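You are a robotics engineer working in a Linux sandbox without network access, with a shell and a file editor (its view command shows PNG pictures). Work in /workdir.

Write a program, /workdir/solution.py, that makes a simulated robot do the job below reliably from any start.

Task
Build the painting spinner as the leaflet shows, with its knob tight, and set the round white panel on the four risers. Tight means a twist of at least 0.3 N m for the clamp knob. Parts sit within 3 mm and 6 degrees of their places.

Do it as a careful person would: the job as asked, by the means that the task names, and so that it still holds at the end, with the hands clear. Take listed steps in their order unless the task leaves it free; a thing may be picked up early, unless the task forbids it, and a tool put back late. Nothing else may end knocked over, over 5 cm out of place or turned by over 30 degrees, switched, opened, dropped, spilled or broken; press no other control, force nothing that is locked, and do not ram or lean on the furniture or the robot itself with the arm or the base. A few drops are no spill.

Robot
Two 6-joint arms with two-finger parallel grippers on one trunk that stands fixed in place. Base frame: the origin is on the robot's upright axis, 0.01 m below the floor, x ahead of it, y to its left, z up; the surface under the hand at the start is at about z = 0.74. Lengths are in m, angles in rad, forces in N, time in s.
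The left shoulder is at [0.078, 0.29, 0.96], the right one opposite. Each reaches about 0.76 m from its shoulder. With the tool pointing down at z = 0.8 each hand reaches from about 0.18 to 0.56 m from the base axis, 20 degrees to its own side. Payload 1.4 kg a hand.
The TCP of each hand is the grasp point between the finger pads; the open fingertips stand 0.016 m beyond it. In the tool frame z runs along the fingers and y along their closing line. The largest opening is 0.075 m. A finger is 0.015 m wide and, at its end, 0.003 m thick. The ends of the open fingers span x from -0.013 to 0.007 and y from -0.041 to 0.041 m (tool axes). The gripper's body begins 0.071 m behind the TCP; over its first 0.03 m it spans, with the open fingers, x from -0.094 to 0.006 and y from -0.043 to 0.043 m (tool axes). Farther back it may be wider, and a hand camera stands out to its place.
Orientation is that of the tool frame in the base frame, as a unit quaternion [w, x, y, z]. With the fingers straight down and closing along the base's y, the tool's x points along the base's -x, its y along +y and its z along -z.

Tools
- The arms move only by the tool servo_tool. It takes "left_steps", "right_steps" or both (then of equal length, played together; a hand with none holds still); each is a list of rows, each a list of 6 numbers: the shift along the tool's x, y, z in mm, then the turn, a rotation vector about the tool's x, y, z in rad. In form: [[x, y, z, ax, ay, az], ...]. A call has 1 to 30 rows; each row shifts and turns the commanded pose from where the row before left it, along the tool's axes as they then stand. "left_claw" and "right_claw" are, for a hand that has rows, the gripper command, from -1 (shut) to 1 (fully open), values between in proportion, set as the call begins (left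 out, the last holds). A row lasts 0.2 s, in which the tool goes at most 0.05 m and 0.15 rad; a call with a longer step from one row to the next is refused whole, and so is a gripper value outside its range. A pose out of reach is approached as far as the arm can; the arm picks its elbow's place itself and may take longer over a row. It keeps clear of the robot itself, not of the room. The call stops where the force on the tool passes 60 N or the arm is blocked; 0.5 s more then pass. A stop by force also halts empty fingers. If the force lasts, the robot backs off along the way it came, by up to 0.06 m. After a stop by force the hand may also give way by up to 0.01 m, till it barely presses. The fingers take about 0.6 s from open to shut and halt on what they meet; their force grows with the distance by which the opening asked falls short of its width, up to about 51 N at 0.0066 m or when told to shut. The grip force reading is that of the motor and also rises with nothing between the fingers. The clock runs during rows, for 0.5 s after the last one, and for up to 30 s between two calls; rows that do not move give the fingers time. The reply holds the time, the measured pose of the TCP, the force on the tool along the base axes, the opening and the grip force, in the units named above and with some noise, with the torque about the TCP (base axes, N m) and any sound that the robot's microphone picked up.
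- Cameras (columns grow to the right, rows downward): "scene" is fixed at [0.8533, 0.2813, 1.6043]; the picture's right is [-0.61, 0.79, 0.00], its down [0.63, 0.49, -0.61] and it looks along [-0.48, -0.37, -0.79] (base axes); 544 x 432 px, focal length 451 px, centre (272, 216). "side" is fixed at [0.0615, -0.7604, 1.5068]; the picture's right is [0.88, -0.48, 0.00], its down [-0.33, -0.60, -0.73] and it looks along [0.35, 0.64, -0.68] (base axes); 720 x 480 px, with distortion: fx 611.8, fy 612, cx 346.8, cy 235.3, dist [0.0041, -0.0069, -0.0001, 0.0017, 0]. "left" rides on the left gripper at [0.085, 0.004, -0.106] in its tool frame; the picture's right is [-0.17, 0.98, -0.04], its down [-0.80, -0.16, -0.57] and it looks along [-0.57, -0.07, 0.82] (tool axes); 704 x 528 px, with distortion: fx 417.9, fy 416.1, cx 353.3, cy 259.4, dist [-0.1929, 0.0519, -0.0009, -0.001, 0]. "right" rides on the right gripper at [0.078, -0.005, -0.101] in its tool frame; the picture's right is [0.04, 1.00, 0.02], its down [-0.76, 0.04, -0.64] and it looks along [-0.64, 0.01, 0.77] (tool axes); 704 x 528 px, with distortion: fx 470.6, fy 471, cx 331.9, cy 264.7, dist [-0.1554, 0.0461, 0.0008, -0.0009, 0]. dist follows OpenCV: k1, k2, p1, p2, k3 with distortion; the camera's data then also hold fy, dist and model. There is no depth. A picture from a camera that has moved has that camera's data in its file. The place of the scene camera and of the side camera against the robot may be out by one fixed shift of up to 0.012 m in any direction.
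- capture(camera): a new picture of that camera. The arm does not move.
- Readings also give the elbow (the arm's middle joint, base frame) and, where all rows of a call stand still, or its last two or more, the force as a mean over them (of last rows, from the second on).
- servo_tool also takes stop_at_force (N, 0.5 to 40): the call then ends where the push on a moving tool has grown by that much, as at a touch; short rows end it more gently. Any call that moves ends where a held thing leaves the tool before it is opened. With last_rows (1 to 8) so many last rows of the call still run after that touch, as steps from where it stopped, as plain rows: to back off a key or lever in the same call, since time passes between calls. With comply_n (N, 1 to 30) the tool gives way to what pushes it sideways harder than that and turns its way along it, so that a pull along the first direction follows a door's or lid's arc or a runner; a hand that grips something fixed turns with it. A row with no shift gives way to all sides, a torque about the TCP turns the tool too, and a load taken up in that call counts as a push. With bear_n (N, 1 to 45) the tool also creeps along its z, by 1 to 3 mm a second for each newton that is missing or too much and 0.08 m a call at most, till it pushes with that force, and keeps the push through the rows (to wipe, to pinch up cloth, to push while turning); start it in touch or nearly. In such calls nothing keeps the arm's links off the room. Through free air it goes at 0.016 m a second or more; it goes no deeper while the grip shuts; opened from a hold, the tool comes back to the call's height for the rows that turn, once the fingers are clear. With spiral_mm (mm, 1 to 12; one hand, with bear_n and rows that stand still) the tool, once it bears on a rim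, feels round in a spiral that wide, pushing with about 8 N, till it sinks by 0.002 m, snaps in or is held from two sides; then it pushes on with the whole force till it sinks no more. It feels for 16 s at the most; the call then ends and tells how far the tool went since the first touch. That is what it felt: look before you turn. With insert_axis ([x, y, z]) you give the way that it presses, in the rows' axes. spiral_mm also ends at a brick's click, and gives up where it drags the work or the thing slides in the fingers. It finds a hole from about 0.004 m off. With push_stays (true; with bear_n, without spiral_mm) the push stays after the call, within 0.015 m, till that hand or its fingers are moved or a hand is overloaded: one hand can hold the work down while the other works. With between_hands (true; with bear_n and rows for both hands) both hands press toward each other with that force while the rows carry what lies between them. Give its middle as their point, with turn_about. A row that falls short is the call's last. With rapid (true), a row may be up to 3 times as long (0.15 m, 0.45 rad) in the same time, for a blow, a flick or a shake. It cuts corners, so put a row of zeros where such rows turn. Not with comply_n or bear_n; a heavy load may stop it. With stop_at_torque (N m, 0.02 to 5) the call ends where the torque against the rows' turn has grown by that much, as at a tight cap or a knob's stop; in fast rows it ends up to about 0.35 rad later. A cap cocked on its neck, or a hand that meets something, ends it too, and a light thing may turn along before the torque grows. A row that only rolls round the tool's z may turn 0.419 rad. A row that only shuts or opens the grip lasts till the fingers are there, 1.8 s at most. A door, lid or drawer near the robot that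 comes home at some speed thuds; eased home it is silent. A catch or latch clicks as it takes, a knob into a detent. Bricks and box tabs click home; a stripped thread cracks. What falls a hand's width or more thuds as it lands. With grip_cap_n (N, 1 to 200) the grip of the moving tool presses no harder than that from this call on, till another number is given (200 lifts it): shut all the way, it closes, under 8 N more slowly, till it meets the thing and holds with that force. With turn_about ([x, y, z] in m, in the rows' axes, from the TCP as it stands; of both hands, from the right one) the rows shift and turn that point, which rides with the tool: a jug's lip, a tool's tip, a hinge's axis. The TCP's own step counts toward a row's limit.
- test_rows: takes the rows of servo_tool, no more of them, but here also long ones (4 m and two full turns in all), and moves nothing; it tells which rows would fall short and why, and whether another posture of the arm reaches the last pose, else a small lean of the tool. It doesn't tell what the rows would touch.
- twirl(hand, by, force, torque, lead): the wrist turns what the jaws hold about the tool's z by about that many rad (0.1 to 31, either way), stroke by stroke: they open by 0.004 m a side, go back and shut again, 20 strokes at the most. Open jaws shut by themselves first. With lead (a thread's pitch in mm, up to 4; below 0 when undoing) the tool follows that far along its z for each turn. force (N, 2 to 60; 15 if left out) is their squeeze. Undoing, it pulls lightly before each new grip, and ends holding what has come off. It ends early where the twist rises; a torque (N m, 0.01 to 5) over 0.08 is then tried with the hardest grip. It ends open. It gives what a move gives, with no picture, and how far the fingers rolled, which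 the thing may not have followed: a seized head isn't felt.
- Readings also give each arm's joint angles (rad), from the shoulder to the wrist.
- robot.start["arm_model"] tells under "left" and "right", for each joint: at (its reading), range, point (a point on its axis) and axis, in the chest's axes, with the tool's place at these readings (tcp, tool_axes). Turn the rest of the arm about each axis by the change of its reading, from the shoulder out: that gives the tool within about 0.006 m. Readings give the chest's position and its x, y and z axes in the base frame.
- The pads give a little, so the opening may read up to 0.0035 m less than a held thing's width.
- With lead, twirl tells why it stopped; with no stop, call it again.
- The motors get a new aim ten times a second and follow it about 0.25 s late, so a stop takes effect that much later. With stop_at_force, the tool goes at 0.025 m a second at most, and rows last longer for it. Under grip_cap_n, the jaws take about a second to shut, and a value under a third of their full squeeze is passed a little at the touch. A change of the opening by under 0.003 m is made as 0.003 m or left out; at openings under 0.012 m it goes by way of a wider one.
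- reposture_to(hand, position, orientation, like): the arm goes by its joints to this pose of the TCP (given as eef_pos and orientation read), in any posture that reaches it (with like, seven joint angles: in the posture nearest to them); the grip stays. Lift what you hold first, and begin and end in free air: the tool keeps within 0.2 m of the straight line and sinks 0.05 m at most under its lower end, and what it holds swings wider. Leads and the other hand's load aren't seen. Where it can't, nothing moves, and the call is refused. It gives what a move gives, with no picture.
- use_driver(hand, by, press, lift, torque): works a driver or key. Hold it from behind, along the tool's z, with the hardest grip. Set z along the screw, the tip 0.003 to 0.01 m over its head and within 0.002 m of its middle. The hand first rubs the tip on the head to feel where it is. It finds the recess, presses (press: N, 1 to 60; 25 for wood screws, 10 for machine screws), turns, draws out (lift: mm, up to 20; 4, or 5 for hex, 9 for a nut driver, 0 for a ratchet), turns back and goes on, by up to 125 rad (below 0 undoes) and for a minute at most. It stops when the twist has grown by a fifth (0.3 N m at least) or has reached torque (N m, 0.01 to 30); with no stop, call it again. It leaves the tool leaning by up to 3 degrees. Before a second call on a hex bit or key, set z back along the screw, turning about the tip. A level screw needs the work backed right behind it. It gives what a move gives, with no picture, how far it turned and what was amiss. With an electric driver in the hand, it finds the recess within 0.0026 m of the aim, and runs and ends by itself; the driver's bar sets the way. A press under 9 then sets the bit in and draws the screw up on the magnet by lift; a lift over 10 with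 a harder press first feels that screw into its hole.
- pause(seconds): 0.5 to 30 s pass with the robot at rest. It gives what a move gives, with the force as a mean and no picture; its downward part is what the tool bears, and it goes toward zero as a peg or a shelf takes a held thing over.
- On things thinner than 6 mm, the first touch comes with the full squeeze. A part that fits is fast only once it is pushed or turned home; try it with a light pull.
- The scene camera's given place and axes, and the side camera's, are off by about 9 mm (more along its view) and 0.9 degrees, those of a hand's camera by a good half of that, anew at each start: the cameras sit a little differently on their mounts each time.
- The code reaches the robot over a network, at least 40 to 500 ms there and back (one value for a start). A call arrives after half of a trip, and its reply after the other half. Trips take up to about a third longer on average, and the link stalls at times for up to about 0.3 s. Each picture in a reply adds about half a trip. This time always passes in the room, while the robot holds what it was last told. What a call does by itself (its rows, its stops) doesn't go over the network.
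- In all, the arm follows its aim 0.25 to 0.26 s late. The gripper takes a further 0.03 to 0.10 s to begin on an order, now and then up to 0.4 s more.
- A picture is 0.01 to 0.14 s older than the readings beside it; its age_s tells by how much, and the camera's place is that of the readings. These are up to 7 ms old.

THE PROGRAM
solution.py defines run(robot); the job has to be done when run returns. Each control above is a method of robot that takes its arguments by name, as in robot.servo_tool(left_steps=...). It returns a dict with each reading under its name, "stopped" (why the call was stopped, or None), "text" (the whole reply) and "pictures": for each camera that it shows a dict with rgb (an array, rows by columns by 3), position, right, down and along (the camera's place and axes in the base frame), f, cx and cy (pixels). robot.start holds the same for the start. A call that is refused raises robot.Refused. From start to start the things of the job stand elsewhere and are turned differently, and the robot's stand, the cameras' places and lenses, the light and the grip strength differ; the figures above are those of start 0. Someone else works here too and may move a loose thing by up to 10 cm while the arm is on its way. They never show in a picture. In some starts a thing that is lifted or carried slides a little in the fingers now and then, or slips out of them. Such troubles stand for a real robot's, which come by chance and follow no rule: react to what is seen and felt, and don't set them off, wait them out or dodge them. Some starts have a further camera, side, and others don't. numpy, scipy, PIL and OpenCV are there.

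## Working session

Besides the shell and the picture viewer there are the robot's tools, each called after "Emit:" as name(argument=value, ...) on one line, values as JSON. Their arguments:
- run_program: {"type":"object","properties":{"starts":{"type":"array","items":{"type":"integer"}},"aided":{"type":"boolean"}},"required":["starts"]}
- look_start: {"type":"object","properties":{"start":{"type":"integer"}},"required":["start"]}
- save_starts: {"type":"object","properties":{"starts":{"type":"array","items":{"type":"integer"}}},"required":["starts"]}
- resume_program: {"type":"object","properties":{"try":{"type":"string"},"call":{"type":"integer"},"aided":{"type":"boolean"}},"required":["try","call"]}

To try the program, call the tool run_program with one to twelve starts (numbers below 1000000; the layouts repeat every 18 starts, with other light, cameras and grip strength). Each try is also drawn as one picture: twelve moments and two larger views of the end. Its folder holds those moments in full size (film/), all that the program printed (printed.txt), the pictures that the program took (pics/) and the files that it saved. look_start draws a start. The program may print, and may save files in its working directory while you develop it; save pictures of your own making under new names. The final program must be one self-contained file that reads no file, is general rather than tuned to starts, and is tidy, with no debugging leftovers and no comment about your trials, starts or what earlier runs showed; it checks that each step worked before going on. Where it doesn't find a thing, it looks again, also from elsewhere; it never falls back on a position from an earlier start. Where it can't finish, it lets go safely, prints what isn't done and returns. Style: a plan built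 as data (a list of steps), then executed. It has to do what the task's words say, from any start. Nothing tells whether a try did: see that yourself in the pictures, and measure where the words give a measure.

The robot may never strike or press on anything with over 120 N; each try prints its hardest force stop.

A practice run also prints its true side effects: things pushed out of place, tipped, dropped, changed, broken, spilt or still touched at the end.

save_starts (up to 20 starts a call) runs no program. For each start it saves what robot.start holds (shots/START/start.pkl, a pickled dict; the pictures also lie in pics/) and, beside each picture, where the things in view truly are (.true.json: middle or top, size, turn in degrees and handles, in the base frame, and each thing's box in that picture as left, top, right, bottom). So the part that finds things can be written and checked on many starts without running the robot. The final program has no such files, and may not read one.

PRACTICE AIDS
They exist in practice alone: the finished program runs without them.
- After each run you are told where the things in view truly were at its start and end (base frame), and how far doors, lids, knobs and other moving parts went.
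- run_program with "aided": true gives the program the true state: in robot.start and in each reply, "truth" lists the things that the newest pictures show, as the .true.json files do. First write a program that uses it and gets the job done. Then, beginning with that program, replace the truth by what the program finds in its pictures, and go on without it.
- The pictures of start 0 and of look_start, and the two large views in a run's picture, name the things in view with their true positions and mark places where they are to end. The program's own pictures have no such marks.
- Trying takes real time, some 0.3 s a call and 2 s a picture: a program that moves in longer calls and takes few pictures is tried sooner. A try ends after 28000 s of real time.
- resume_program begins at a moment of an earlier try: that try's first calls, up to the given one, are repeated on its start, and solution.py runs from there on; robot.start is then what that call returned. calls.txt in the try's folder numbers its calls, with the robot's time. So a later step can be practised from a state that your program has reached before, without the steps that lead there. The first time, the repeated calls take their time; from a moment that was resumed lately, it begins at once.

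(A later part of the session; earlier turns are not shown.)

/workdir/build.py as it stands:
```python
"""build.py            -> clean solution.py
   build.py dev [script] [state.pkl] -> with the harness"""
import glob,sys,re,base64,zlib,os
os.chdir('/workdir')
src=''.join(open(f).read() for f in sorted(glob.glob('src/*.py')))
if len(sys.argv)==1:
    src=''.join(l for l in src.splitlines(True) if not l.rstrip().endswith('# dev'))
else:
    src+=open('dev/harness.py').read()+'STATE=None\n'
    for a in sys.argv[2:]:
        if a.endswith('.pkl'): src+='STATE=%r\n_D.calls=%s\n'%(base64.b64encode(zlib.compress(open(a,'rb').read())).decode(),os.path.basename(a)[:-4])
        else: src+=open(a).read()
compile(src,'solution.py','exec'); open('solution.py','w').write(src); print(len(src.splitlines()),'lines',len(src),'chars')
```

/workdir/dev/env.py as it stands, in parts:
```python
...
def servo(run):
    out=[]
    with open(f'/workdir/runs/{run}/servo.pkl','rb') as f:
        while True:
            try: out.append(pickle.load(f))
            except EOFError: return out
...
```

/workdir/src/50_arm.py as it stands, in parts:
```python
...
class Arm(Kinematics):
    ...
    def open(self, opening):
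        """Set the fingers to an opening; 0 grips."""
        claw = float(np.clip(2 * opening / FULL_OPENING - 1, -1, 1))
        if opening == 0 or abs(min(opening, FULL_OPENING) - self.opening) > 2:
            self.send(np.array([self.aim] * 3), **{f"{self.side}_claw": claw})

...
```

```bash
cd /workdir && cat src/50_arm.py && cat src/10_base.py
```

```text
# ---------------------------------------------------------------- arms

def eased(count):
    """Shares of a way that starts and ends softly."""
    return (1 - np.cos(np.pi * np.arange(1, count + 1) / count))[:, None] / 2


def pointing(yaw, pitch):
    """The tool's turn with its fingers down, pitched forward and then yawed."""
    yaw, pitch = np.asarray(yaw)[..., None], np.asarray(pitch)[..., None]
    return pose(turn=yaw * Z) @ pose(turn=(np.pi - pitch) * Y)


def rows_between(poses):
    return untwist(inverse(poses[:-1]) @ poses[1:])


class Arm(Kinematics):
    """One arm with its gripper and camera. Its goals are true poses of the tool."""

    def __init__(self, robot, side):
        super().__init__(robot.start, side)
        self.robot, self.side = robot, side
        self.note(robot.start)
        self.aim = self.read
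        self.trim = np.zeros(6)  # what the last picture showed beyond the known errors
        self.load = self.grip = None  # the part in the fingers, and the tool's pose in its frame
        self.grip_is_bad = False
        self.lens = fit_fingers(self.picture(), self.opening, self.read)
        self.body, self.hands = body_shape(50).finished(), {}

    @property
    def at(self):
        return nudged(self.truly(self.read), self.trim)

    def reading(self, goal):
        return self.reading_for(nudged(goal, -self.trim))

    def hand(self, opening=None):
        opening = round(self.opening if opening is None else opening)
        if opening not in self.hands:
            self.hands[opening] = hand_shape(opening)
        return self.hands[opening]

    def bones(self, q):
        """Points along the links, from the upper arm to the gripper's body."""
        tool, points, _ = self.chain(q)
        upper, fore = (np.linspace(points[..., i, :], points[..., i + 1, :], 6, axis=-2)[..., 1:, :] for i in (1, 2))
        return np.concatenate([upper, fore, points[..., 4:5, :], carry(tool, self.knuckle)], -2)

    def picture(self):
        return View(self.robot.capture(camera=self.side)["pictures"][self.side])

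    def note(self, reply):
        turn = Rotation.from_quat(np.roll(reply[f"{self.side}_orientation"], -1)).as_rotvec()
        self.read = pose(np.array(reply[f"{self.side}_eef_pos"]) * 1000, turn)
        self.opening = reply[f"{self.side}_width"] * 1000
        self.force, self.moment = (np.array(reply[f"{self.side}_{name}"]) for name in ("ft_force", "moment"))
        self.reply = reply  # dev

    def send(self, aims, **options):
        """Lead the motors through these readings."""
        for chunk in np.split(aims, range(30, len(aims), 30)):
            rows = rows_between(np.concatenate([self.aim[None], chunk])).tolist()
            reply = self.robot.servo_tool(**{f"{self.side}_steps": rows}, **options)
            self.note(reply)
            short = any("out of reach" in name for name in reply)
            self.aim = self.read if short or reply["stopped"] else chunk[-1]
            if reply["stopped"] or norm(gap(chunk[-1], self.aim) * [1, 1, 1, 100, 100, 100]) > 12:
                raise Trouble(f"the {self.side} arm stopped short: {reply['stopped'] or 'out of reach'}")

    def sweep(self, way, pace):
        """Follow a way, given as a function of its share, with at most this many mm a row."""
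        rows = rows_between(way(np.vstack([[0], eased(20)])))
        longest = max(norm(rows[:, :3], axis=1).max() / pace, norm(rows[:, 3:], axis=1).max() / .135)
        self.send(way(eased(max(2, int(20 * longest) + 1))))

    def allow_for_lag(self, shares=.7):
        """In free air, take what the arm falls short of its aim as something to make up for."""
        self.aim = nudged(self.aim, shares * gap(self.read, self.aim))

    def swing(self, goal, pace=42):
        """Go to these joint angles, or as near as the joints' ends allow."""
        start, goal = self.joints(self.aim), np.clip(goal, *(self.limits + [.02, -.02]).T)
        self.sweep(lambda share: self.forward(start + share * (goal - start)), pace)

    def push(self, goal, pace=6):
        """Go straight toward a pose, where something may be in the way."""
        start, step = self.aim, gap(self.reading(goal), self.aim)
        self.sweep(lambda share: nudged(start, share * step), pace)

    def glide(self, goal, pace=15):
        """Go straight to a pose through free air."""
        self.push(goal, pace)
        if norm(place(goal) - place(self.at)) > 14:
            self.push(self.at)
            raise Trouble(f"the {self.side} hand met something")
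        self.allow_for_lag()

    def settle(self, goal, tolerance=.7, upright=.6):
        """Come closely to a pose; a miss in height counts less."""
        for _ in range(6):
            miss = gap(goal, self.at)
            if norm(miss[:3] * [1, 1, upright]) < tolerance and norm(miss[3:]) < (tolerance + .3) * DEG:
                break
            self.glide(goal)
            if norm(self.force) > 25:
                raise Trouble(f"the {self.side} hand met something")

    def circle(self, start, middle, angle, press=0):
        """Turn from a pose about an upright axis."""
        self.sweep(lambda share: self.reading(self.pressing(about(middle, share * angle * Z) @ start, press)), 20)

    @property
    def lag(self):
        """How far the tool stays above its aim."""
        return self.read[2, 3] - self.aim[2, 3]

    def height_over(self, goal):
        return self.at[2, 3] - goal[2, 3]

    def descend(self, goal, height):
        """Come down to a height over a pose in short steps, so that the joints' friction stays the same."""
        for over in height + np.array([10, 6, 3, 0]):
            self.glide(raised(goal, over))
            if self.force[2] > 9 and self.height_over(goal) > over + 3:
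                self.grip_is_bad = True
                raise Trouble(f"the {self.load.kind.name} met something too early")
        for _ in range(2):
            if norm(gap(goal, self.at)[:2]) > .7:
                self.glide(raised(goal, height))

    def sink(self, goal, height, guided=-np.inf, gently=False):
        """Lower the tool to a height over a pose, or till it bears on something; tells whether it got there.

        Below the height from which the load is guided, the tool goes faster and gives way sideways.
        """
        aim, unloaded, aside = self.height_over(goal) - self.lag, min(self.force[2], 2), np.zeros(3)
        while self.height_over(goal) > height:
            over = self.height_over(goal)
            lag, push = over - aim, self.force[2] - unloaded
            if lag > 8 or lag > 4 and push > 7 or gently and lag > 1 and self.force[2] > 3.5:
                return False
            aim -= 2 if gently else np.clip(over - height + 1, 2.5, 10 if over < guided - 8 and lag < 3 else 3.5)
            if over < guided:
                aside[:2] += .3 * self.force[:2] * ramp(norm(self.force[:2]), 1.5, 4)
            press = min(over - aim, max(push - 2, 0) * .8) if lag > 1.5 else 0
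            self.push(self.pressing(pose(aside) @ raised(goal, aim + press), press))
            trace("  sink", aim, press, gap(self.at, goal)[:3], self.force)  # dev
        return True

    def wiggle(self, middle, radius, angle=0.):
        """Feel round in widening circles, with a lighter push and turning to and fro about a point."""
        phases = np.linspace(0, 4 * np.pi, 17)[1:, None]
        shifts = radius * np.sqrt(phases / phases[-1]) * level(phases[:, 0]) + max(self.lag - 3.5, 0) * Z
        aims = pose(shifts) @ about(middle, angle * np.sin(1.5 * phases) * Z) @ self.aim
        self.send(np.concatenate([aims, self.aim[None]]))

    def hop(self, goal, aside, highest):
        """Drag to one side, lift a little up to a height over a pose, and come down from the other side."""
        low = self.height_over(goal) - .6 * self.lag
        self.send(pose(np.outer((.7, 1.2), aside)) @ self.aim)
        for across, up in ((1.2, 5), (-1, 6), (-1, 0), (0, 0)):
            self.push(pose(across * aside + min(low + up, highest) * Z) @ goal, 4)

    def open(self, opening):
        """Set the fingers to an opening; 0 grips."""
        claw = float(np.clip(2 * opening / FULL_OPENING - 1, -1, 1))
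        if opening == 0 or abs(min(opening, FULL_OPENING) - self.opening) > 2:
            self.send(np.array([self.aim] * 3), **{f"{self.side}_claw": claw})

    def holds(self, width=None):
        """Whether the shut fingers have something between them, of this width if one is given."""
        return self.opening > .7 and (width is None or -4.5 < self.opening - width < 2)

    @property
    def load_at(self):
        return self.at @ inverse(self.grip)
"""Builds the painting spinner with two arms, guided by the cameras on the hands.

Lengths are in mm and angles in rad; a pose is a 4 x 4 matrix in the base frame.
"""
from collections import namedtuple
from contextlib import suppress
from dataclasses import dataclass, replace
from functools import cache
from itertools import product

import cv2
import numpy as np
from scipy.spatial import ConvexHull
from scipy.spatial.transform import Rotation

X, Y, Z = np.eye(3)
DEG = np.pi / 180
norm = np.linalg.norm


class Trouble(Exception):
    """A step did not work out."""


class NoWay(Trouble):
    """An arm can't get somewhere, and hasn't moved."""


# ---------------------------------------------------------------- poses

def pose(shift=(0, 0, 0), turn=(0, 0, 0)):
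    """Pose (or stack of poses) from a shift and a rotation vector."""
    shift, turn = np.broadcast_arrays(np.asarray(shift, float), np.asarray(turn, float))
    out = np.zeros(shift.shape[:-1] + (4, 4))
    rotation = Rotation.from_rotvec(turn.reshape(-1, 3).copy()).as_matrix()
    out[..., :3, :3] = rotation.reshape(turn.shape + (3,))
    out[..., :3, 3] = shift
    out[..., 3, 3] = 1
    return out


def twist(six):
    return pose(six[..., :3], six[..., 3:])


def untwist(at):
    turn = Rotation.from_matrix(at[..., :3, :3].reshape(-1, 3, 3)).as_rotvec()
    return np.concatenate([at[..., :3, 3], turn.reshape(at.shape[:-2] + (3,))], -1)


def inverse(at):
    return np.linalg.inv(at)


def carry(at, points):
    """Points (n x 3) moved by a pose, or by each of a stack of poses."""
    return points @ np.swapaxes(at[..., :3, :3], -1, -2) + at[..., None, :3, 3]


def place(at):
    return at[..., :3, 3]


def about(point, turn):
    """The pose that turns the world about a point."""
    return pose(point, turn) @ pose(-np.asarray(point))


def raised(at, by):
    return pose(np.multiply.outer(by, Z)) @ at


def backed(tool, by):
    return tool @ pose(np.multiply.outer(by, -Z))


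def nudged(at, six):
    """A pose shifted, and turned about its own origin, in the world's axes."""
    return pose(place(at) + six[..., :3], six[..., 3:]) @ pose(-place(at)) @ at


def gap(goal, at):
    """The nudge that takes a pose to a goal."""
    return np.concatenate([place(goal) - place(at), untwist(goal @ inverse(at))[..., 3:]], -1)


def unit(v):
    return v / np.maximum(norm(v, axis=-1, keepdims=True), 1e-12)


def dot(a, b):
    return (a * b).sum(-1)


def wrap(angle, period=2 * np.pi):
    return (angle + period / 2) % period - period / 2


def heading(v):
    return np.arctan2(v[..., 1], v[..., 0])


def level(angle):
    """Level unit vector with this heading."""
    return np.stack([np.cos(angle), np.sin(angle), np.zeros_like(angle, float)], -1)


def tilt(at):
    return np.arccos(np.clip(at[..., 2, 2], -1, 1))


def grid(*axes):
    return np.stack(np.meshgrid(*axes, indexing="ij"), -1).reshape(-1, len(axes)).astype(float)


def span(reach, step):
    """Evenly spaced values from -reach to reach, zero among them."""
    count = int(round(reach / step))
    return np.arange(-count, count + 1) * step


def level_shifts(reach, step):
    return grid(span(reach, step), span(reach, step), [0])


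def cheapest(costs, extra, limit=40):
    """Index and total of the cheapest entry, where each has an extra cost that is dear to work out."""
    best, least = None, np.inf
    for flat in np.argsort(costs, axis=None)[:limit]:
        index = np.unravel_index(flat, costs.shape)
        if costs[index] >= least - .2:
            break
        total = costs[index] + extra(*index)
        if total < least:
            best, least = index, total
    return best, least
```

```bash
cd /workdir && for r in runs/048_* runs/045_*; do n=$(basename $r); echo "== $n"; W=170 dev/tr $n | grep -E "^[0-9]+ (down|low|hover ro)|seated panel|panel panel" | tail -5; done; ls runs/048_start240; cat dev/tr
```

```text
== 048_start237
661 fit#72 panel panel sc .64 n276 [413.9 -39.7 934.5] tilt 7.1 [-1. -.23 -1.03 -.39 .22 -0.] ['ro(413 -40 932 y96 t7)' 'hu(401 -39 835 y140 t0)']
666 hover ro(400 -37 911 y98 t8) hu(401 -39 835 y140 t0)
672 down ro(399 -37 894 y99 t7) hu(402 -39 836 y140 t1)
674 low ro(399 -39 886 y97 t0) hu(401 -40 835 y139 t0)
678 fit#73 seated panel sc .64 n239 [400.4 -39.1 888.3] tilt .5 [-1.36 -.45 -.73 -.45 .15 0.] ['pa(399 -40 886 y97 t0)']
== 048_start238
713 fit#76 panel panel sc .61 n342 [518.7 -90.7 904.7] tilt .2 [2.12 -.56 -3.19 -.16 .17 0.] ['ro(525 -83 902 y-35 t0)' 'hu(525 -84 826 y-56 t0)']
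718 hover ro(524 -83 894 y-35 t0) hu(525 -84 826 y-56 t0)
723 down ro(525 -83 878 y-35 t0) hu(525 -84 826 y-56 t0)
725 low ro(525 -83 878 y-35 t0) hu(525 -84 826 y-56 t0)
729 fit#77 seated panel sc .63 n277 [518.4 -90.2 881.1] tilt .1 [-.14 .81 -.1 -.1 -.04 0.] ['pa(525 -83 878 y-35 t0)']
== 048_start240
725 fit#84 panel panel sc .59 n324 [462.3 -170.5 925.6] tilt 6.7 [3.03 -5.13 -3.93 -.44 -.5 0.] ['ro(466 -158 922 y-48 t7)' 'hu(458 -152 828 y121 t0)']
729 hover ro(454 -147 905 y-47 t8) hu(458 -152 828 y121 t0)
734 down ro(454 -147 889 y-47 t8) hu(458 -153 828 y121 t0)
736 low ro(456 -150 877 y-49 t2) hu(458 -152 828 y119 t2)
740 fit#85 seated panel sc .61 n314 [448.2 -160. 885.1] tilt .1 [-2.12 .67 .11 -.08 -.09 -0.] ['pa(455 -152 877 y-49 t0)']
== 048_start241
652 fit#80 panel panel sc .59 n306 [446.4 -143.5 934.] tilt 10.5 [2.33 -1.98 -1.06 -.46 -.2 0.] ['ro(438 -142 928 y-86 t11)' 'hu(437 -142 843 y-46 t0)']
657 hover ro(437 -140 920 y-86 t9) hu(437 -142 843 y-46 t0)
663 down ro(437 -139 906 y-86 t9) hu(437 -142 843 y-45 t1)
665 low ro(436 -141 894 y-87 t1) hu(437 -142 843 y-45 t1)
669 fit#81 seated panel sc .62 n229 [445.7 -143.2 899.8] tilt .5 [-.45 -.03 -.75 -.49 -.02 -0.] ['pa(436 -142 894 y-87 t0)']
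== 048_start243
701 fit#84 panel panel sc .60 n345 [508.8 -164.8 922.5] tilt 1.6 [.79 -.7 -.64 -.2 -.21 0.] ['ro(504 -165 923 y-11 t2)' 'hu(505 -165 841 y32 t0)']
707 hover ro(505 -165 911 y-11 t2) hu(505 -165 841 y32 t0)
713 down ro(504 -164 894 y-11 t2) hu(505 -164 841 y32 t1)
715 low ro(504 -165 894 y-11 t0) hu(505 -165 841 y32 t0)
719 fit#85 seated panel sc .64 n243 [508. -164.6 893.1] tilt .2 [-.97 -.42 -.34 -.23 -.02 -0.] ['pa(504 -165 893 y-11 t0)']
== 048_start244
675 fit#75 panel panel sc .70 n333 [464. -70.5 924.2] tilt 1.3 [-.64 -1.16 -.5 .43 -.6 0.] ['ro(469 -60 920 y77 t1)' 'hu(471 -58 838 y-42 t0)']
679 hover ro(472 -57 907 y76 t2) hu(471 -58 838 y-42 t0)
684 down ro(473 -57 890 y76 t1) hu(471 -57 838 y-42 t1)
686 low ro(473 -58 889 y76 t0) hu(471 -58 838 y-42 t0)
690 fit#76 seated panel sc .68 n241 [467.6 -69. 893.5] tilt .3 [.87 .07 .05 -.09 -.28 0.] ['pa(473 -58 889 y76 t0)']
== 048_start245
722 fit#77 panel panel sc .62 n350 [494.4 -84. 897.1] tilt 1.4 [1.42 -2.28 -3.5 .28 -.28 0.] ['ro(492 -80 903 y-135 t2)' 'hu(493 -79 827 y132 t0)']
726 hover ro(492 -79 897 y-136 t2) hu(493 -79 827 y132 t0)
731 down ro(493 -78 880 y-135 t2) hu(493 -79 827 y132 t0)
733 low ro(493 -78 877 y-136 t0) hu(493 -79 827 y132 t0)
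737 fit#78 seated panel sc .67 n239 [494. -81. 872.2] tilt .2 [-.21 .67 -.21 -.16 0 0.] ['pa(492 -79 877 y-136 t0)']
== 048_start246
871 fit#97 panel panel sc .59 n340 [571.9 -98.4 918.1] tilt .9 [-.11 -.44 -1.74 .07 -.31 0.] ['ro(567 -88 917 y-51 t1)' 'hu(571 -89 842 y-155 t0)']
875 hover ro(571 -88 909 y-51 t0) hu(571 -89 842 y-155 t0)
880 down ro(571 -89 892 y-51 t0) hu(571 -89 842 y-155 t0)
882 low ro(571 -89 892 y-51 t0) hu(571 -89 842 y-155 t0)
886 fit#98 seated panel sc .60 n293 [575.7 -99.5 893.9] tilt .1 [-.28 .23 .07 .08 .02 0.] ['pa(571 -89 892 y-51 t0)']
== 048_start247
633 fit#71 panel panel sc .62 n317 [511.2 -66.3 915.5] tilt 4.0 [.62 .38 -.84 -.54 -.23 0.] ['ro(505 -69 911 y18 t4)' 'hu(508 -71 835 y-161 t0)']
637 hover ro(507 -69 904 y17 t3) hu(508 -71 835 y-161 t0)
642 down ro(508 -69 889 y17 t3) hu(508 -71 835 y-161 t0)
644 low ro(508 -69 885 y18 t1) hu(508 -70 835 y-161 t1)
648 fit#72 seated panel sc .65 n288 [513.4 -67.9 889.5] tilt .3 [-.64 .58 -.21 -.24 -.1 0.] ['pa(507 -70 885 y18 t0)']
== 048_start249
682 fit#73 panel panel sc .67 n332 [465.4 -82.7 911.1] tilt 4.7 [1.02 -1.62 -1.1 .07 -.41 0.] ['ro(473 -82 908 y-14 t5)' 'hu(473 -81 828 y-138 t0)']
686 hover ro(473 -80 899 y-14 t5) hu(473 -81 828 y-138 t0)
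691 down ro(475 -81 884 y-14 t4) hu(473 -81 828 y-138 t1)
693 low ro(474 -81 878 y-14 t0) hu(473 -82 828 y-138 t0)
697 fit#74 seated panel sc .67 n256 [466.2 -81.4 881.6] tilt .2 [.5 .34 -.29 -.18 .08 0.] ['pa(474 -81 878 y-14 t0)']
== 048_start251
670 fit#71 panel panel sc .54 n270 [426.5 -210.3 930.9] tilt 9.7 [-.88 -1.97 -1.4 -.15 .2 -0.] ['ro(430 -204 934 y-164 t10)' 'hu(428 -200 841 y-147 t0)']
674 hover ro(429 -197 920 y-164 t9) hu(428 -200 841 y-147 t0)
679 down ro(428 -197 906 y-164 t8) hu(428 -200 841 y-147 t0)
681 low ro(428 -197 893 y-164 t1) hu(428 -200 841 y-147 t1)
685 fit#72 seated panel sc .54 n282 [424.2 -203.9 890.7] tilt .2 [.28 1.46 -.24 -.21 -.08 -0.] ['pa(428 -198 893 y-163 t0)']
== 048_start256
830 fit#92 panel panel sc .68 n359 [503.4 -77. 901.7] tilt 1.0 [-6. -1.19 .39 .04 -.85 -0.] ['ro(515 -82 904 y-29 t0)' 'hu(526 -84 826 y-56 t0)']
835 hover ro(528 -83 895 y-31 t1) hu(526 -84 826 y-56 t0)
841 down ro(528 -83 878 y-31 t1) hu(526 -84 826 y-56 t0)
843 low ro(527 -83 878 y-31 t0) hu(526 -84 826 y-56 t0)
847 fit#93 seated panel sc .66 n249 [515.4 -76.9 876.] tilt .1 [.6 .37 -.03 -.06 -.06 0.] ['pa(527 -83 878 y-31 t0)']
== 045_start216
751 fit#83 panel panel sc .65 n348 [473.7 -160.9 921.4] tilt .5 [1.66 -2.85 -.42 .65 -.57 0.] ['ro(463 -161 922 y20 t1)' 'hu(465 -158 843 y123 t0)']
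755 hover ro(465 -158 910 y19 t2) hu(465 -158 843 y123 t0)
760 down ro(465 -157 894 y19 t2) hu(465 -158 843 y123 t1)
762 low ro(463 -159 893 y19 t0) hu(464 -158 843 y123 t0)
766 fit#84 seated panel sc .66 n303 [474. -155.8 892.7] tilt .0 [-.71 .01 .04 -.03 -.01 -0.] ['pa(463 -159 893 y19 t0)']
== 045_start217
650 fit#76 panel panel sc .72 n326 [400.9 -86.5 916.1] tilt 8.0 [-.59 -1.35 -.48 .01 -.29 0.] ['ro(408 -90 913 y-88 t8)' 'hu(405 -88 825 y56 t0)']
654 hover ro(405 -86 901 y-87 t7) hu(405 -88 825 y56 t0)
660 down ro(406 -85 883 y-88 t7) hu(406 -87 825 y55 t1)
662 low ro(405 -87 874 y-88 t0) hu(405 -88 825 y55 t0)
666 fit#77 seated panel sc .67 n292 [397.6 -83. 877.9] tilt .3 [-.08 .46 -.05 -.24 -.21 -0.] ['pa(405 -87 874 y-88 t0)']
== 045_start218
811 fit#89 panel panel sc .61 n357 [534.5 -139. 924.3] tilt .6 [-.05 -.75 .52 -.31 -.26 0.] ['ro(525 -138 921 y-89 t0)' 'hu(526 -138 844 y23 t0)']
816 hover ro(526 -138 911 y-89 t0) hu(526 -138 844 y23 t0)
821 down ro(527 -138 896 y-89 t0) hu(526 -138 844 y23 t0)
823 low ro(526 -137 896 y-89 t0) hu(526 -138 844 y23 t0)
827 fit#90 seated panel sc .62 n284 [535.3 -139. 899.4] tilt .2 [-.07 .77 -.14 -.14 -.16 -0.] ['pa(526 -137 896 y-89 t0)']
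== 045_start219
689 fit#70 panel panel sc .63 n301 [401.8 -38.1 930.6] tilt 3.5 [2.14 -.25 .04 .25 -.45 0.] ['ro(400 -37 929 y90 t3)' 'hu(392 -38 835 y-143 t0)']
693 hover ro(392 -37 908 y91 t5) hu(392 -38 835 y-143 t0)
699 down ro(391 -36 891 y91 t5) hu(392 -37 836 y-143 t1)
701 low ro(390 -38 886 y91 t0) hu(392 -38 835 y-143 t0)
705 fit#71 seated panel sc .61 n292 [391.9 -38.4 888.3] tilt .1 [-1.54 .07 .1 -.08 -.12 -0.] ['pa(390 -38 886 y91 t0)']
== 045_start220
== 045_start221
752 fit#77 panel panel sc .62 n368 [542.5 -49.2 906.9] tilt .7 [.75 -1.22 -.51 .49 -.23 0.] ['ro(544 -47 904 y90 t1)' 'hu(546 -46 829 y-57 t0)']
758 hover ro(547 -46 894 y89 t0) hu(546 -46 829 y-57 t0)
765 down ro(547 -46 879 y89 t0) hu(546 -46 829 y-57 t0)
767 low ro(547 -47 879 y89 t0) hu(546 -46 829 y-57 t0)
771 fit#78 seated panel sc .65 n255 [544.4 -48. 881.4] tilt .2 [.15 -.77 -.27 -.15 .03 0.] ['pa(547 -47 879 y89 t0)']
== 045_start222
638 fit#76 panel panel sc .68 n323 [454.4 -156.6 918.4] tilt 11.6 [-5.71 .56 -3.42 -.76 .33 -0.] ['ro(456 -155 914 y-24 t12)' 'hu(457 -153 828 y141 t0)']
643 hover ro(457 -151 906 y-24 t10) hu(457 -153 828 y141 t0)
649 down ro(457 -150 890 y-24 t10) hu(457 -152 828 y140 t1)
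651 low ro(457 -150 877 y-25 t2) hu(457 -152 828 y140 t2)
655 fit#77 seated panel sc .65 n300 [454.1 -153.3 882.] tilt .2 [-.65 .57 -.07 -.17 -.16 -0.] ['pa(456 -153 877 y-25 t0)']
== 045_start224
712 fit#84 panel panel sc .62 n345 [512.8 -134.5 912.3] tilt 1.1 [.68 -.74 -.42 .55 -.55 0.] ['ro(509 -129 912 y-64 t1)' 'hu(511 -127 834 y-150 t0)']
716 hover ro(510 -127 900 y-64 t2) hu(511 -127 834 y-150 t0)
722 down ro(512 -126 884 y-64 t2) hu(511 -127 834 y-150 t2)
724 low ro(512 -128 883 y-64 t0) hu(511 -128 834 y-150 t0)
728 fit#85 seated panel sc .67 n249 [514.5 -132.8 884.1] tilt .2 [.72 -.12 -.2 -.15 .05 0.] ['pa(512 -128 883 y-64 t0)']
== 045_start225
675 fit#83 panel panel sc .67 n328 [509.8 -168.7 920.1] tilt 3.0 [2.17 -1.91 -1.16 -.03 -.57 0.] ['ro(506 -165 921 y-11 t3)' 'hu(505 -165 841 y-59 t0)']
679 hover ro(504 -164 914 y-11 t3) hu(505 -165 841 y-59 t0)
685 down ro(504 -163 897 y-11 t3) hu(505 -164 841 y-59 t1)
687 low ro(503 -165 894 y-11 t0) hu(505 -165 841 y-59 t0)
691 fit#84 seated panel sc .70 n282 [506.8 -168.1 893.] tilt .2 [-.79 .15 -.01 -.12 -.11 0.] ['pa(503 -165 894 y-11 t0)']
== 045_start228
== 045_start230
719 fit#77 panel panel sc .69 n358 [480.6 -58.4 920.] tilt .6 [-.94 -.53 -.29 .44 -.14 0.] ['ro(480 -61 916 y104 t1)' 'hu(484 -61 837 y37 t0)']
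723 hover ro(486 -61 905 y103 t1) hu(484 -61 837 y37 t0)
728 down ro(487 -61 889 y104 t2) hu(484 -61 837 y37 t0)
730 low ro(486 -61 887 y104 t0) hu(484 -61 837 y37 t0)
734 fit#78 seated panel sc .67 n248 [486.5 -58.2 890.4] tilt .1 [1.42 .19 .13 .03 -.06 0.] ['pa(486 -61 887 y104 t0)']
== 045_start232
637 fit#76 panel panel sc .58 n331 [509.4 -227.5 904.] tilt 1.4 [.76 -1.88 -.14 .08 -.13 0.] ['ro(509 -231 902 y-51 t1)' 'hu(508 -229 824 y12 t0)']
642 hover ro(509 -229 891 y-51 t2) hu(508 -229 824 y12 t0)
647 down ro(508 -228 875 y-51 t2) hu(508 -229 824 y12 t1)
649 low ro(506 -229 874 y-51 t0) hu(507 -229 824 y12 t0)
653 fit#77 seated panel sc .69 n285 [506.2 -223.8 875.4] tilt .1 [-1.1 .32 -.1 -.12 -.04 -0.] ['pa(506 -229 874 y-51 t0)']
calls.txt
film
film.png
fits
pics
printed.txt
servo.pkl
solution.py
states
trace.txt
views
#!/bin/bash
# tr RUN FROM TO [exclude]
awk -v a=${2:-0} -v b=${3:-99999} '$1>=a && $1<=b' /workdir/runs/$1/trace.txt | grep -v " view \|  spot${4:+\|$4}" | sed 's/  */ /g; s/\[ /[/g; s/ \]/]/g; s/-0\. /0 /g; s/\b0\.\([0-9]\)/.\1/g; s/ t[0-9]* / /' | cut -c1-${W:-170}
```

```bash
cd /workdir && grep -n "ARM_HOLES" src/30_shapes.py && grep -n -A12 "def riser_shape" src/30_shapes.py && grep -n "true_of" -A10 dev/*.py build.py | grep -A10 "def true_of" | head -30; python - <<'E'
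import pickle,glob
for r in ['048_start240','048_start237','048_start251','048_start244']:
    s=pickle.load(open(f'/workdir/runs/{r}/servo.pkl','rb')) if False else None
E
ls runs/048_start240/states | tail -3; cat dev/env.py
```

```text
130:ARM_HOLES, ARM_HEIGHT = (78, 106, 134), 14
189:    for x, sign, z in product(ARM_HOLES, (-1, 1), (0, ARM_HEIGHT)):
199:def riser_shape():
200-    shape = Shape(2).drum(13, RISER_PEG, RISER_SHOULDER).cone(3.5, 0, 4, RISER_PEG, outlined=False)
201-    return shape.cone(5, RISER_SHOULDER, 5, 43).cone(5, 43, 2, RISER_HEIGHT)
202-
203-
204-# A finger in the tool's axes, its pad at y = 0, and the edges of it that its camera sees.
205-FINGER = np.array([[-44, 0, -39], [-8.2, 0, 14.6], [4.8, 0, 15.9], [6.1, 2.5, 15.5],
206-                   [8.8, 5.75, -15.2], [11.35, 15.4, -44.9], [12.3, 0, -59.5]])
207-FINGER_EDGES = ((0, 1), (1, 2), (2, 3), (3, 4), (4, 5), (2, 6))
208-# Its sections from the end to the heel: least and greatest x, thickness, and z.
209-FINGER_SECTIONS = ((-6, 6, 2.6, 15.8), (-33.5, 8.8, 5.8, -15.2), (-58, 10.8, 13.5, -39), (-93, 11.8, 20, -51),
210-                   (-93, 13, 22.2, -66))
211-PAD = np.array([-1, 0, 11])  # the middle of the pads' ends
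dev/env.py:88:def true_of(*a): return ''
--
dev/fake.py:14:def true_of(*a): return ''
dev/fake.py-15-def checkpoint(*a): pass
dev/fake.py-16-class R:
dev/fake.py-17-    class Refused(Exception): pass
dev/fake.py-18-def send(s,aims,**o):
dev/fake.py-19-    if s.slack(s.joints(aims)).min()<-.0: raise Trouble('OUT OF REACH %s %s %s'%(s.side,(s.joints(aims)/DEG).round().tolist(),[(f.name,f.lineno) for f in _tb.extract_stack()][-7:-3]))
dev/fake.py-20-    s.aim=s.read=aims[-1]; s.force=np.zeros(3); s.moment=np.array([0,0,s.b.knob_turned/20*(s.b.knob_twist<.55 and not o)])
dev/fake.py-21-    for k,v in o.items(): s.opening=max((v+1)*37.5,5)
dev/fake.py-22-Arm.send=send; Arm.holds=lambda s,w=None:True
dev/fake.py-23-Builder.look=lambda s,a,at_load=False:None
dev/fake.py-24-Builder.sight_spinner=lambda *a:None; Builder.sight_load=lambda *a:True; Builder.sits=lambda *a:True; Builder.look_from_sides=(lambda *a:[]) if os.environ.get("Q") else Builder.look_from_sides
--
dev/harness.py:26:def true_of(word,at=None):
dev/harness.py-27-    ts=[t for t in _D.last.get('truth',[]) if word in t['name']]
dev/harness.py-28-    if at is not None: ts=sorted(ts,key=lambda t:norm(np.array(t['centre'])*1e3-place(at))+abs(t['tilt']-tilt(at)/DEG)*(word=='arm'))[:1]
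dev/harness.py-29-    return ' '.join('%s(%.0f %.0f %.0f y%.0f t%d)'%(word[:2],*np.array(t['centre'])*1e3,t['yaw'],t['tilt']) for t in ts)
dev/harness.py-30-class _Pk(_pk.Pickler):
dev/harness.py-31-    def persistent_id(s,o):
dev/harness.py-32-        if isinstance(o,_Robot): return 'robot'
dev/harness.py-33-        if isinstance(o,View): return 'none'
dev/harness.py-34-        if isinstance(o,Kind) or (isinstance(o,type) and globals().get(o.__name__) is o and o is not Rotation): return [k for k,v in globals().items() if v is o][0]
dev/harness.py-35-def checkpoint(b,tag=''):
dev/harness.py-36-    _os.makedirs('states',exist_ok=True)
--
dev/t_seat.py:5:def true_of(*a): return ''
dev/t_seat.py-6-word=sys.argv[1]
dev/t_seat.py-7-for run in sorted(sum([glob.glob('/workdir/runs/'+p) for p in sys.argv[2:]],[])):
dev/t_seat.py-8-    r=run.split('/')[-1]; L=open(run+'/trace.txt').read().split('\n'); V=sorted(glob.glob(run+'/views/*.pkl')); S=sorted(int(os.path.basename(f)[:-4]) for f in glob.glob(run+'/states/*.pkl'))
696.pkl
740.pkl
97.pkl
import glob,pickle,os,sys,time
sys.path.insert(0,'/workdir/dev')
for _f in sorted(glob.glob('/workdir/src/[1-8]*.py')): exec(compile(open(_f).read(),_f,'exec'))
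from truths import truth,STARTS
from sheet import sheet
np.set_printoptions(precision=2,suppress=True,linewidth=200)
def start(s): return pickle.load(open(f'/workdir/shots/{s}/start.pkl','rb'))
def toolpose(r,h):
    w,x,y,z=r[h+'_orientation']; return pose(np.array(r[h+'_eef_pos'])*1e3,Rotation.from_quat([x,y,z,w]).as_rotvec())
def show(v,items,z=1,mask=False):
    im=v.image*(.6+.4*v.clear[...,None]/255) +(1-v.clear[...,None]/255)*[0,0,50] if mask else v.image
    im=cv2.resize(im.clip(0,255).astype(np.uint8),None,fx=z,fy=z,interpolation=cv2.INTER_CUBIC)
    for it in items:
        for u in v.outline(it[0],it[1])[1]: cv2.circle(im,tuple(np.round(((u+.5)*z-.5)*16).astype(int)),11,it[2] if len(it)>2 else (0,255,0),-1,cv2.LINE_AA,4)
    return im
def zoom(v,items,p,mm=50,size=240):
    z=float(np.clip(size/(2*mm*v.focal[0]/norm(place(v.at)-p)),.5,6)); u=v.project(np.array(p)[None])[0]
    return cv2.getRectSubPix(show(v,items,z),(size,size),tuple(np.clip(u,0,[v.image.shape[1]-1,v.image.shape[0]-1])*z))[::-1,::-1]
def trace(*a): print(*a)
def trace_view(b,v,f,g): print(v.arm.side[0],'sc %.2f n%d'%(f.score,f.count),'chg %.1f %.2f'%(norm(g[:3]),norm(g[3:])/DEG),'trim %.1f %.2f'%(norm(v.arm.trim[:3]),norm(v.arm.trim[3:])/DEG),'s%.4f'%b.scale,place(b.board).round(1))
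def load_state(path):
    import io
    u=pickle.Unpickler(open(glob.glob('/workdir/runs/'+path)[0],'rb')); u.persistent_load=lambda k:None if k in('robot','none') else globals()[k]
    b=u.load(); b.__dict__.setdefault('surveyed',True); b.put_board(b.board,b.scale)
    for p in b.parts: p.shape=Part(p.kind,b.scale).shape; p.__dict__.setdefault('home',p.at if p.kind in(WASHER,RISER) and not p.fitted else None)
    for a in b.arms: a.errors=np.r_[a.errors,0][:25]; a.body=body_shape(50).finished(); a.hands={}
    return b
def load_view(path):
    d=pickle.load(open(glob.glob(path if path[0]=='/' else '/workdir/runs/'+path)[0],'rb'))
    v=View(dict(d['pic'],rgb=cv2.imdecode(d['png'],1))); v.at=d['at']; v.clear=(cv2.imdecode(d['clear'],0)>0).astype(np.uint8)*255; v.d=d
    return v
def why(b,a,p,tool,op=None):
    poses=np.concatenate([raised(tool,[3,8]),backed(raised(tool,3),[20,APPROACH])]); h=a.hand(op or min(75,p.width+SPREAD)); read=a.reading(poses)
    wrist=carry(poses@inverse(read),a.bones(a.joints(read))[:,-3:])
    for n,s,at in [('board',b.board_shape,b.board),('room',b.room_shape,b.board)]+[(q.kind.name,q.shape,q.at) for q in b.parts if q is not p and q.at is not None]:
        g=h.apart(poses,s,at); w=s.distance(carry(inverse(at),wrist)).min(1)-42
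        if min(g.min(),w.min())<8: print('  ',n,g,w)
    print('   trunk',h.apart(read,b.TRUNK,np.eye(4)))
SURVEYS=[1,3,6,8,9,12,13,14,16,25]
def survey_of(s,run='013',redo=False):
    d=f'/workdir/runs/{run}_start{s}'; b=load_state(f'{run}_start{s}/states/42.pkl'); vs=[load_view(f) for f in sorted(glob.glob(d+'/views/*.pkl'))]
    T=pickle.load(open(d+'/truth.pkl','rb'))
    if redo:
        b.sightings=[]; b.surveyed=False; b.put_board(pose(place(b.board)+[10,5,5]),.96)
        for a in b.arms: a.errors=a.errors*0
        for v in vs*2:
            v.arm=b.arms[v.d['side']=='left']; v.read=v.d['read']; b.sightings=[x for x in b.sightings if x[1] is not v.read]; v.at=v.arm.truly(v.read)@v.arm.lens; b.register(v)
    r=np.array(sorted(t['centre'] for t in T if 'riser' in t['name']))*1e3; f=[t for t in T if 'foot' in t['name']][0]
    W=b.board@inverse(pose([f['centre'][0]*1e3,f['centre'][1]*1e3,f['foot_top_z'][0]*1e3],Z*heading(r[-1]-r[0])))
    for t in T: t['p']=carry(W,np.array([t['centre']])*1e3)[0]
    return b,vs,T,norm(r[-1]-r[0])/165
def servo(run):
    out=[]
    with open(f'/workdir/runs/{run}/servo.pkl','rb') as f:
        while True:
            try: out.append(pickle.load(f))
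            except EOFError: return out
def why(b,a,p,grip,at=None):
    at=p.at if at is None else at; tool=at@grip
    poses=np.concatenate([raised(tool,[3,13,28]),backed(raised(tool,3),[20,APPROACH])]); h=a.hand(min(75,p.width(grip)+9)); read=a.reading(poses)
    wrist=carry(poses@inverse(read),a.bones(a.joints(read))[:,-3:]); out=[]
    for n,s,w in [('board',b.board_shape,b.board),('room',b.room_shape,b.board)]+[(q.kind.name,q.shape,q.at) for q in b.parts if q is not p and q.at is not None]:
        g=h.apart(poses,s,w); ww=s.distance(carry(inverse(w),wrist)).min(1)-42; bb=a.body.apart(poses,s,w)
        if g.min()<2.5: out.append('%s hand%s'%(n,g.round()))
        if ww.min()<2.5: out.append('%s wrist%.0f'%(n,ww.min()))
        if bb.min()<4: out.append('%s body%.0f'%(n,bb.min()))
    t=h.apart(read,b.TRUNK,np.eye(4)).min()
    if t<3: out.append('trunk %.0f'%t)
    o=a.body.distance(carry(inverse(grip),p.shape.skin)).min()
    if o<4: out.append('own %.0f'%o)
    return '; '.join(out)
def explain_(b,p,n=8):
    G,D=p.grips()
    for a in b.arms:
        s=b.strain(a,p.at@G,25); c=D[:,None]+s+4*np.abs((p.at@G)[...,2,1]); print(a.side,'reachable',np.isfinite(c).sum())
        for k in np.argsort(c,axis=None)[:n]:
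            i=np.unravel_index(k,c.shape)
            if np.isfinite(c[i]): t=p.at@G[i]; print('  ',[int(x) for x in i],'c %.1f lean %.0f rel %.0f roll %.0f'%(c[i],180-tilt(t)/DEG,180-tilt(G[i])/DEG,np.arcsin(t[2,1])/DEG),'sq %.1f'%b.squeeze(a,p,p.at,G[i])[0],why(b,a,p,G[i]))
def top(b,size=520,extra=()):
    im=np.full((int(size*.62),size,3),255,np.uint8); k=size/1350
    P=lambda p:np.c_[(700-p[:,1])*k,(850-p[:,0])*k].round().astype(np.int32)
    items=[(b.board_shape,b.board,(160,160,160)),(b.room_shape,b.board,(200,200,100)),(b.TRUNK,np.eye(4),(0,0,0))]+[(p.shape,p.at,(200,0,0) if 5<tilt(p.at)/DEG<175 else (0,0,200)) for p in b.parts]+[(*e,(0,160,0)) for e in extra]
    for s,at,c in items:
        for so in s.solids: cv2.polylines(im,[cv2.convexHull(P(carry(at,so)))],True,c,1,cv2.LINE_AA)
    for p in b.parts: cv2.putText(im,p.kind.name.split()[-1][0],tuple(P(place(p.at)[None])[0]+[6,-4]),0,.4,(0,0,0))
    for a in b.arms: cv2.circle(im,tuple(P(a.root[None])[0]),3,(0,0,0),-1); cv2.circle(im,tuple(P(a.root[None])[0]),int(600*k),(220,220,220),1)
    return im
def true_of(*a): return ''
```

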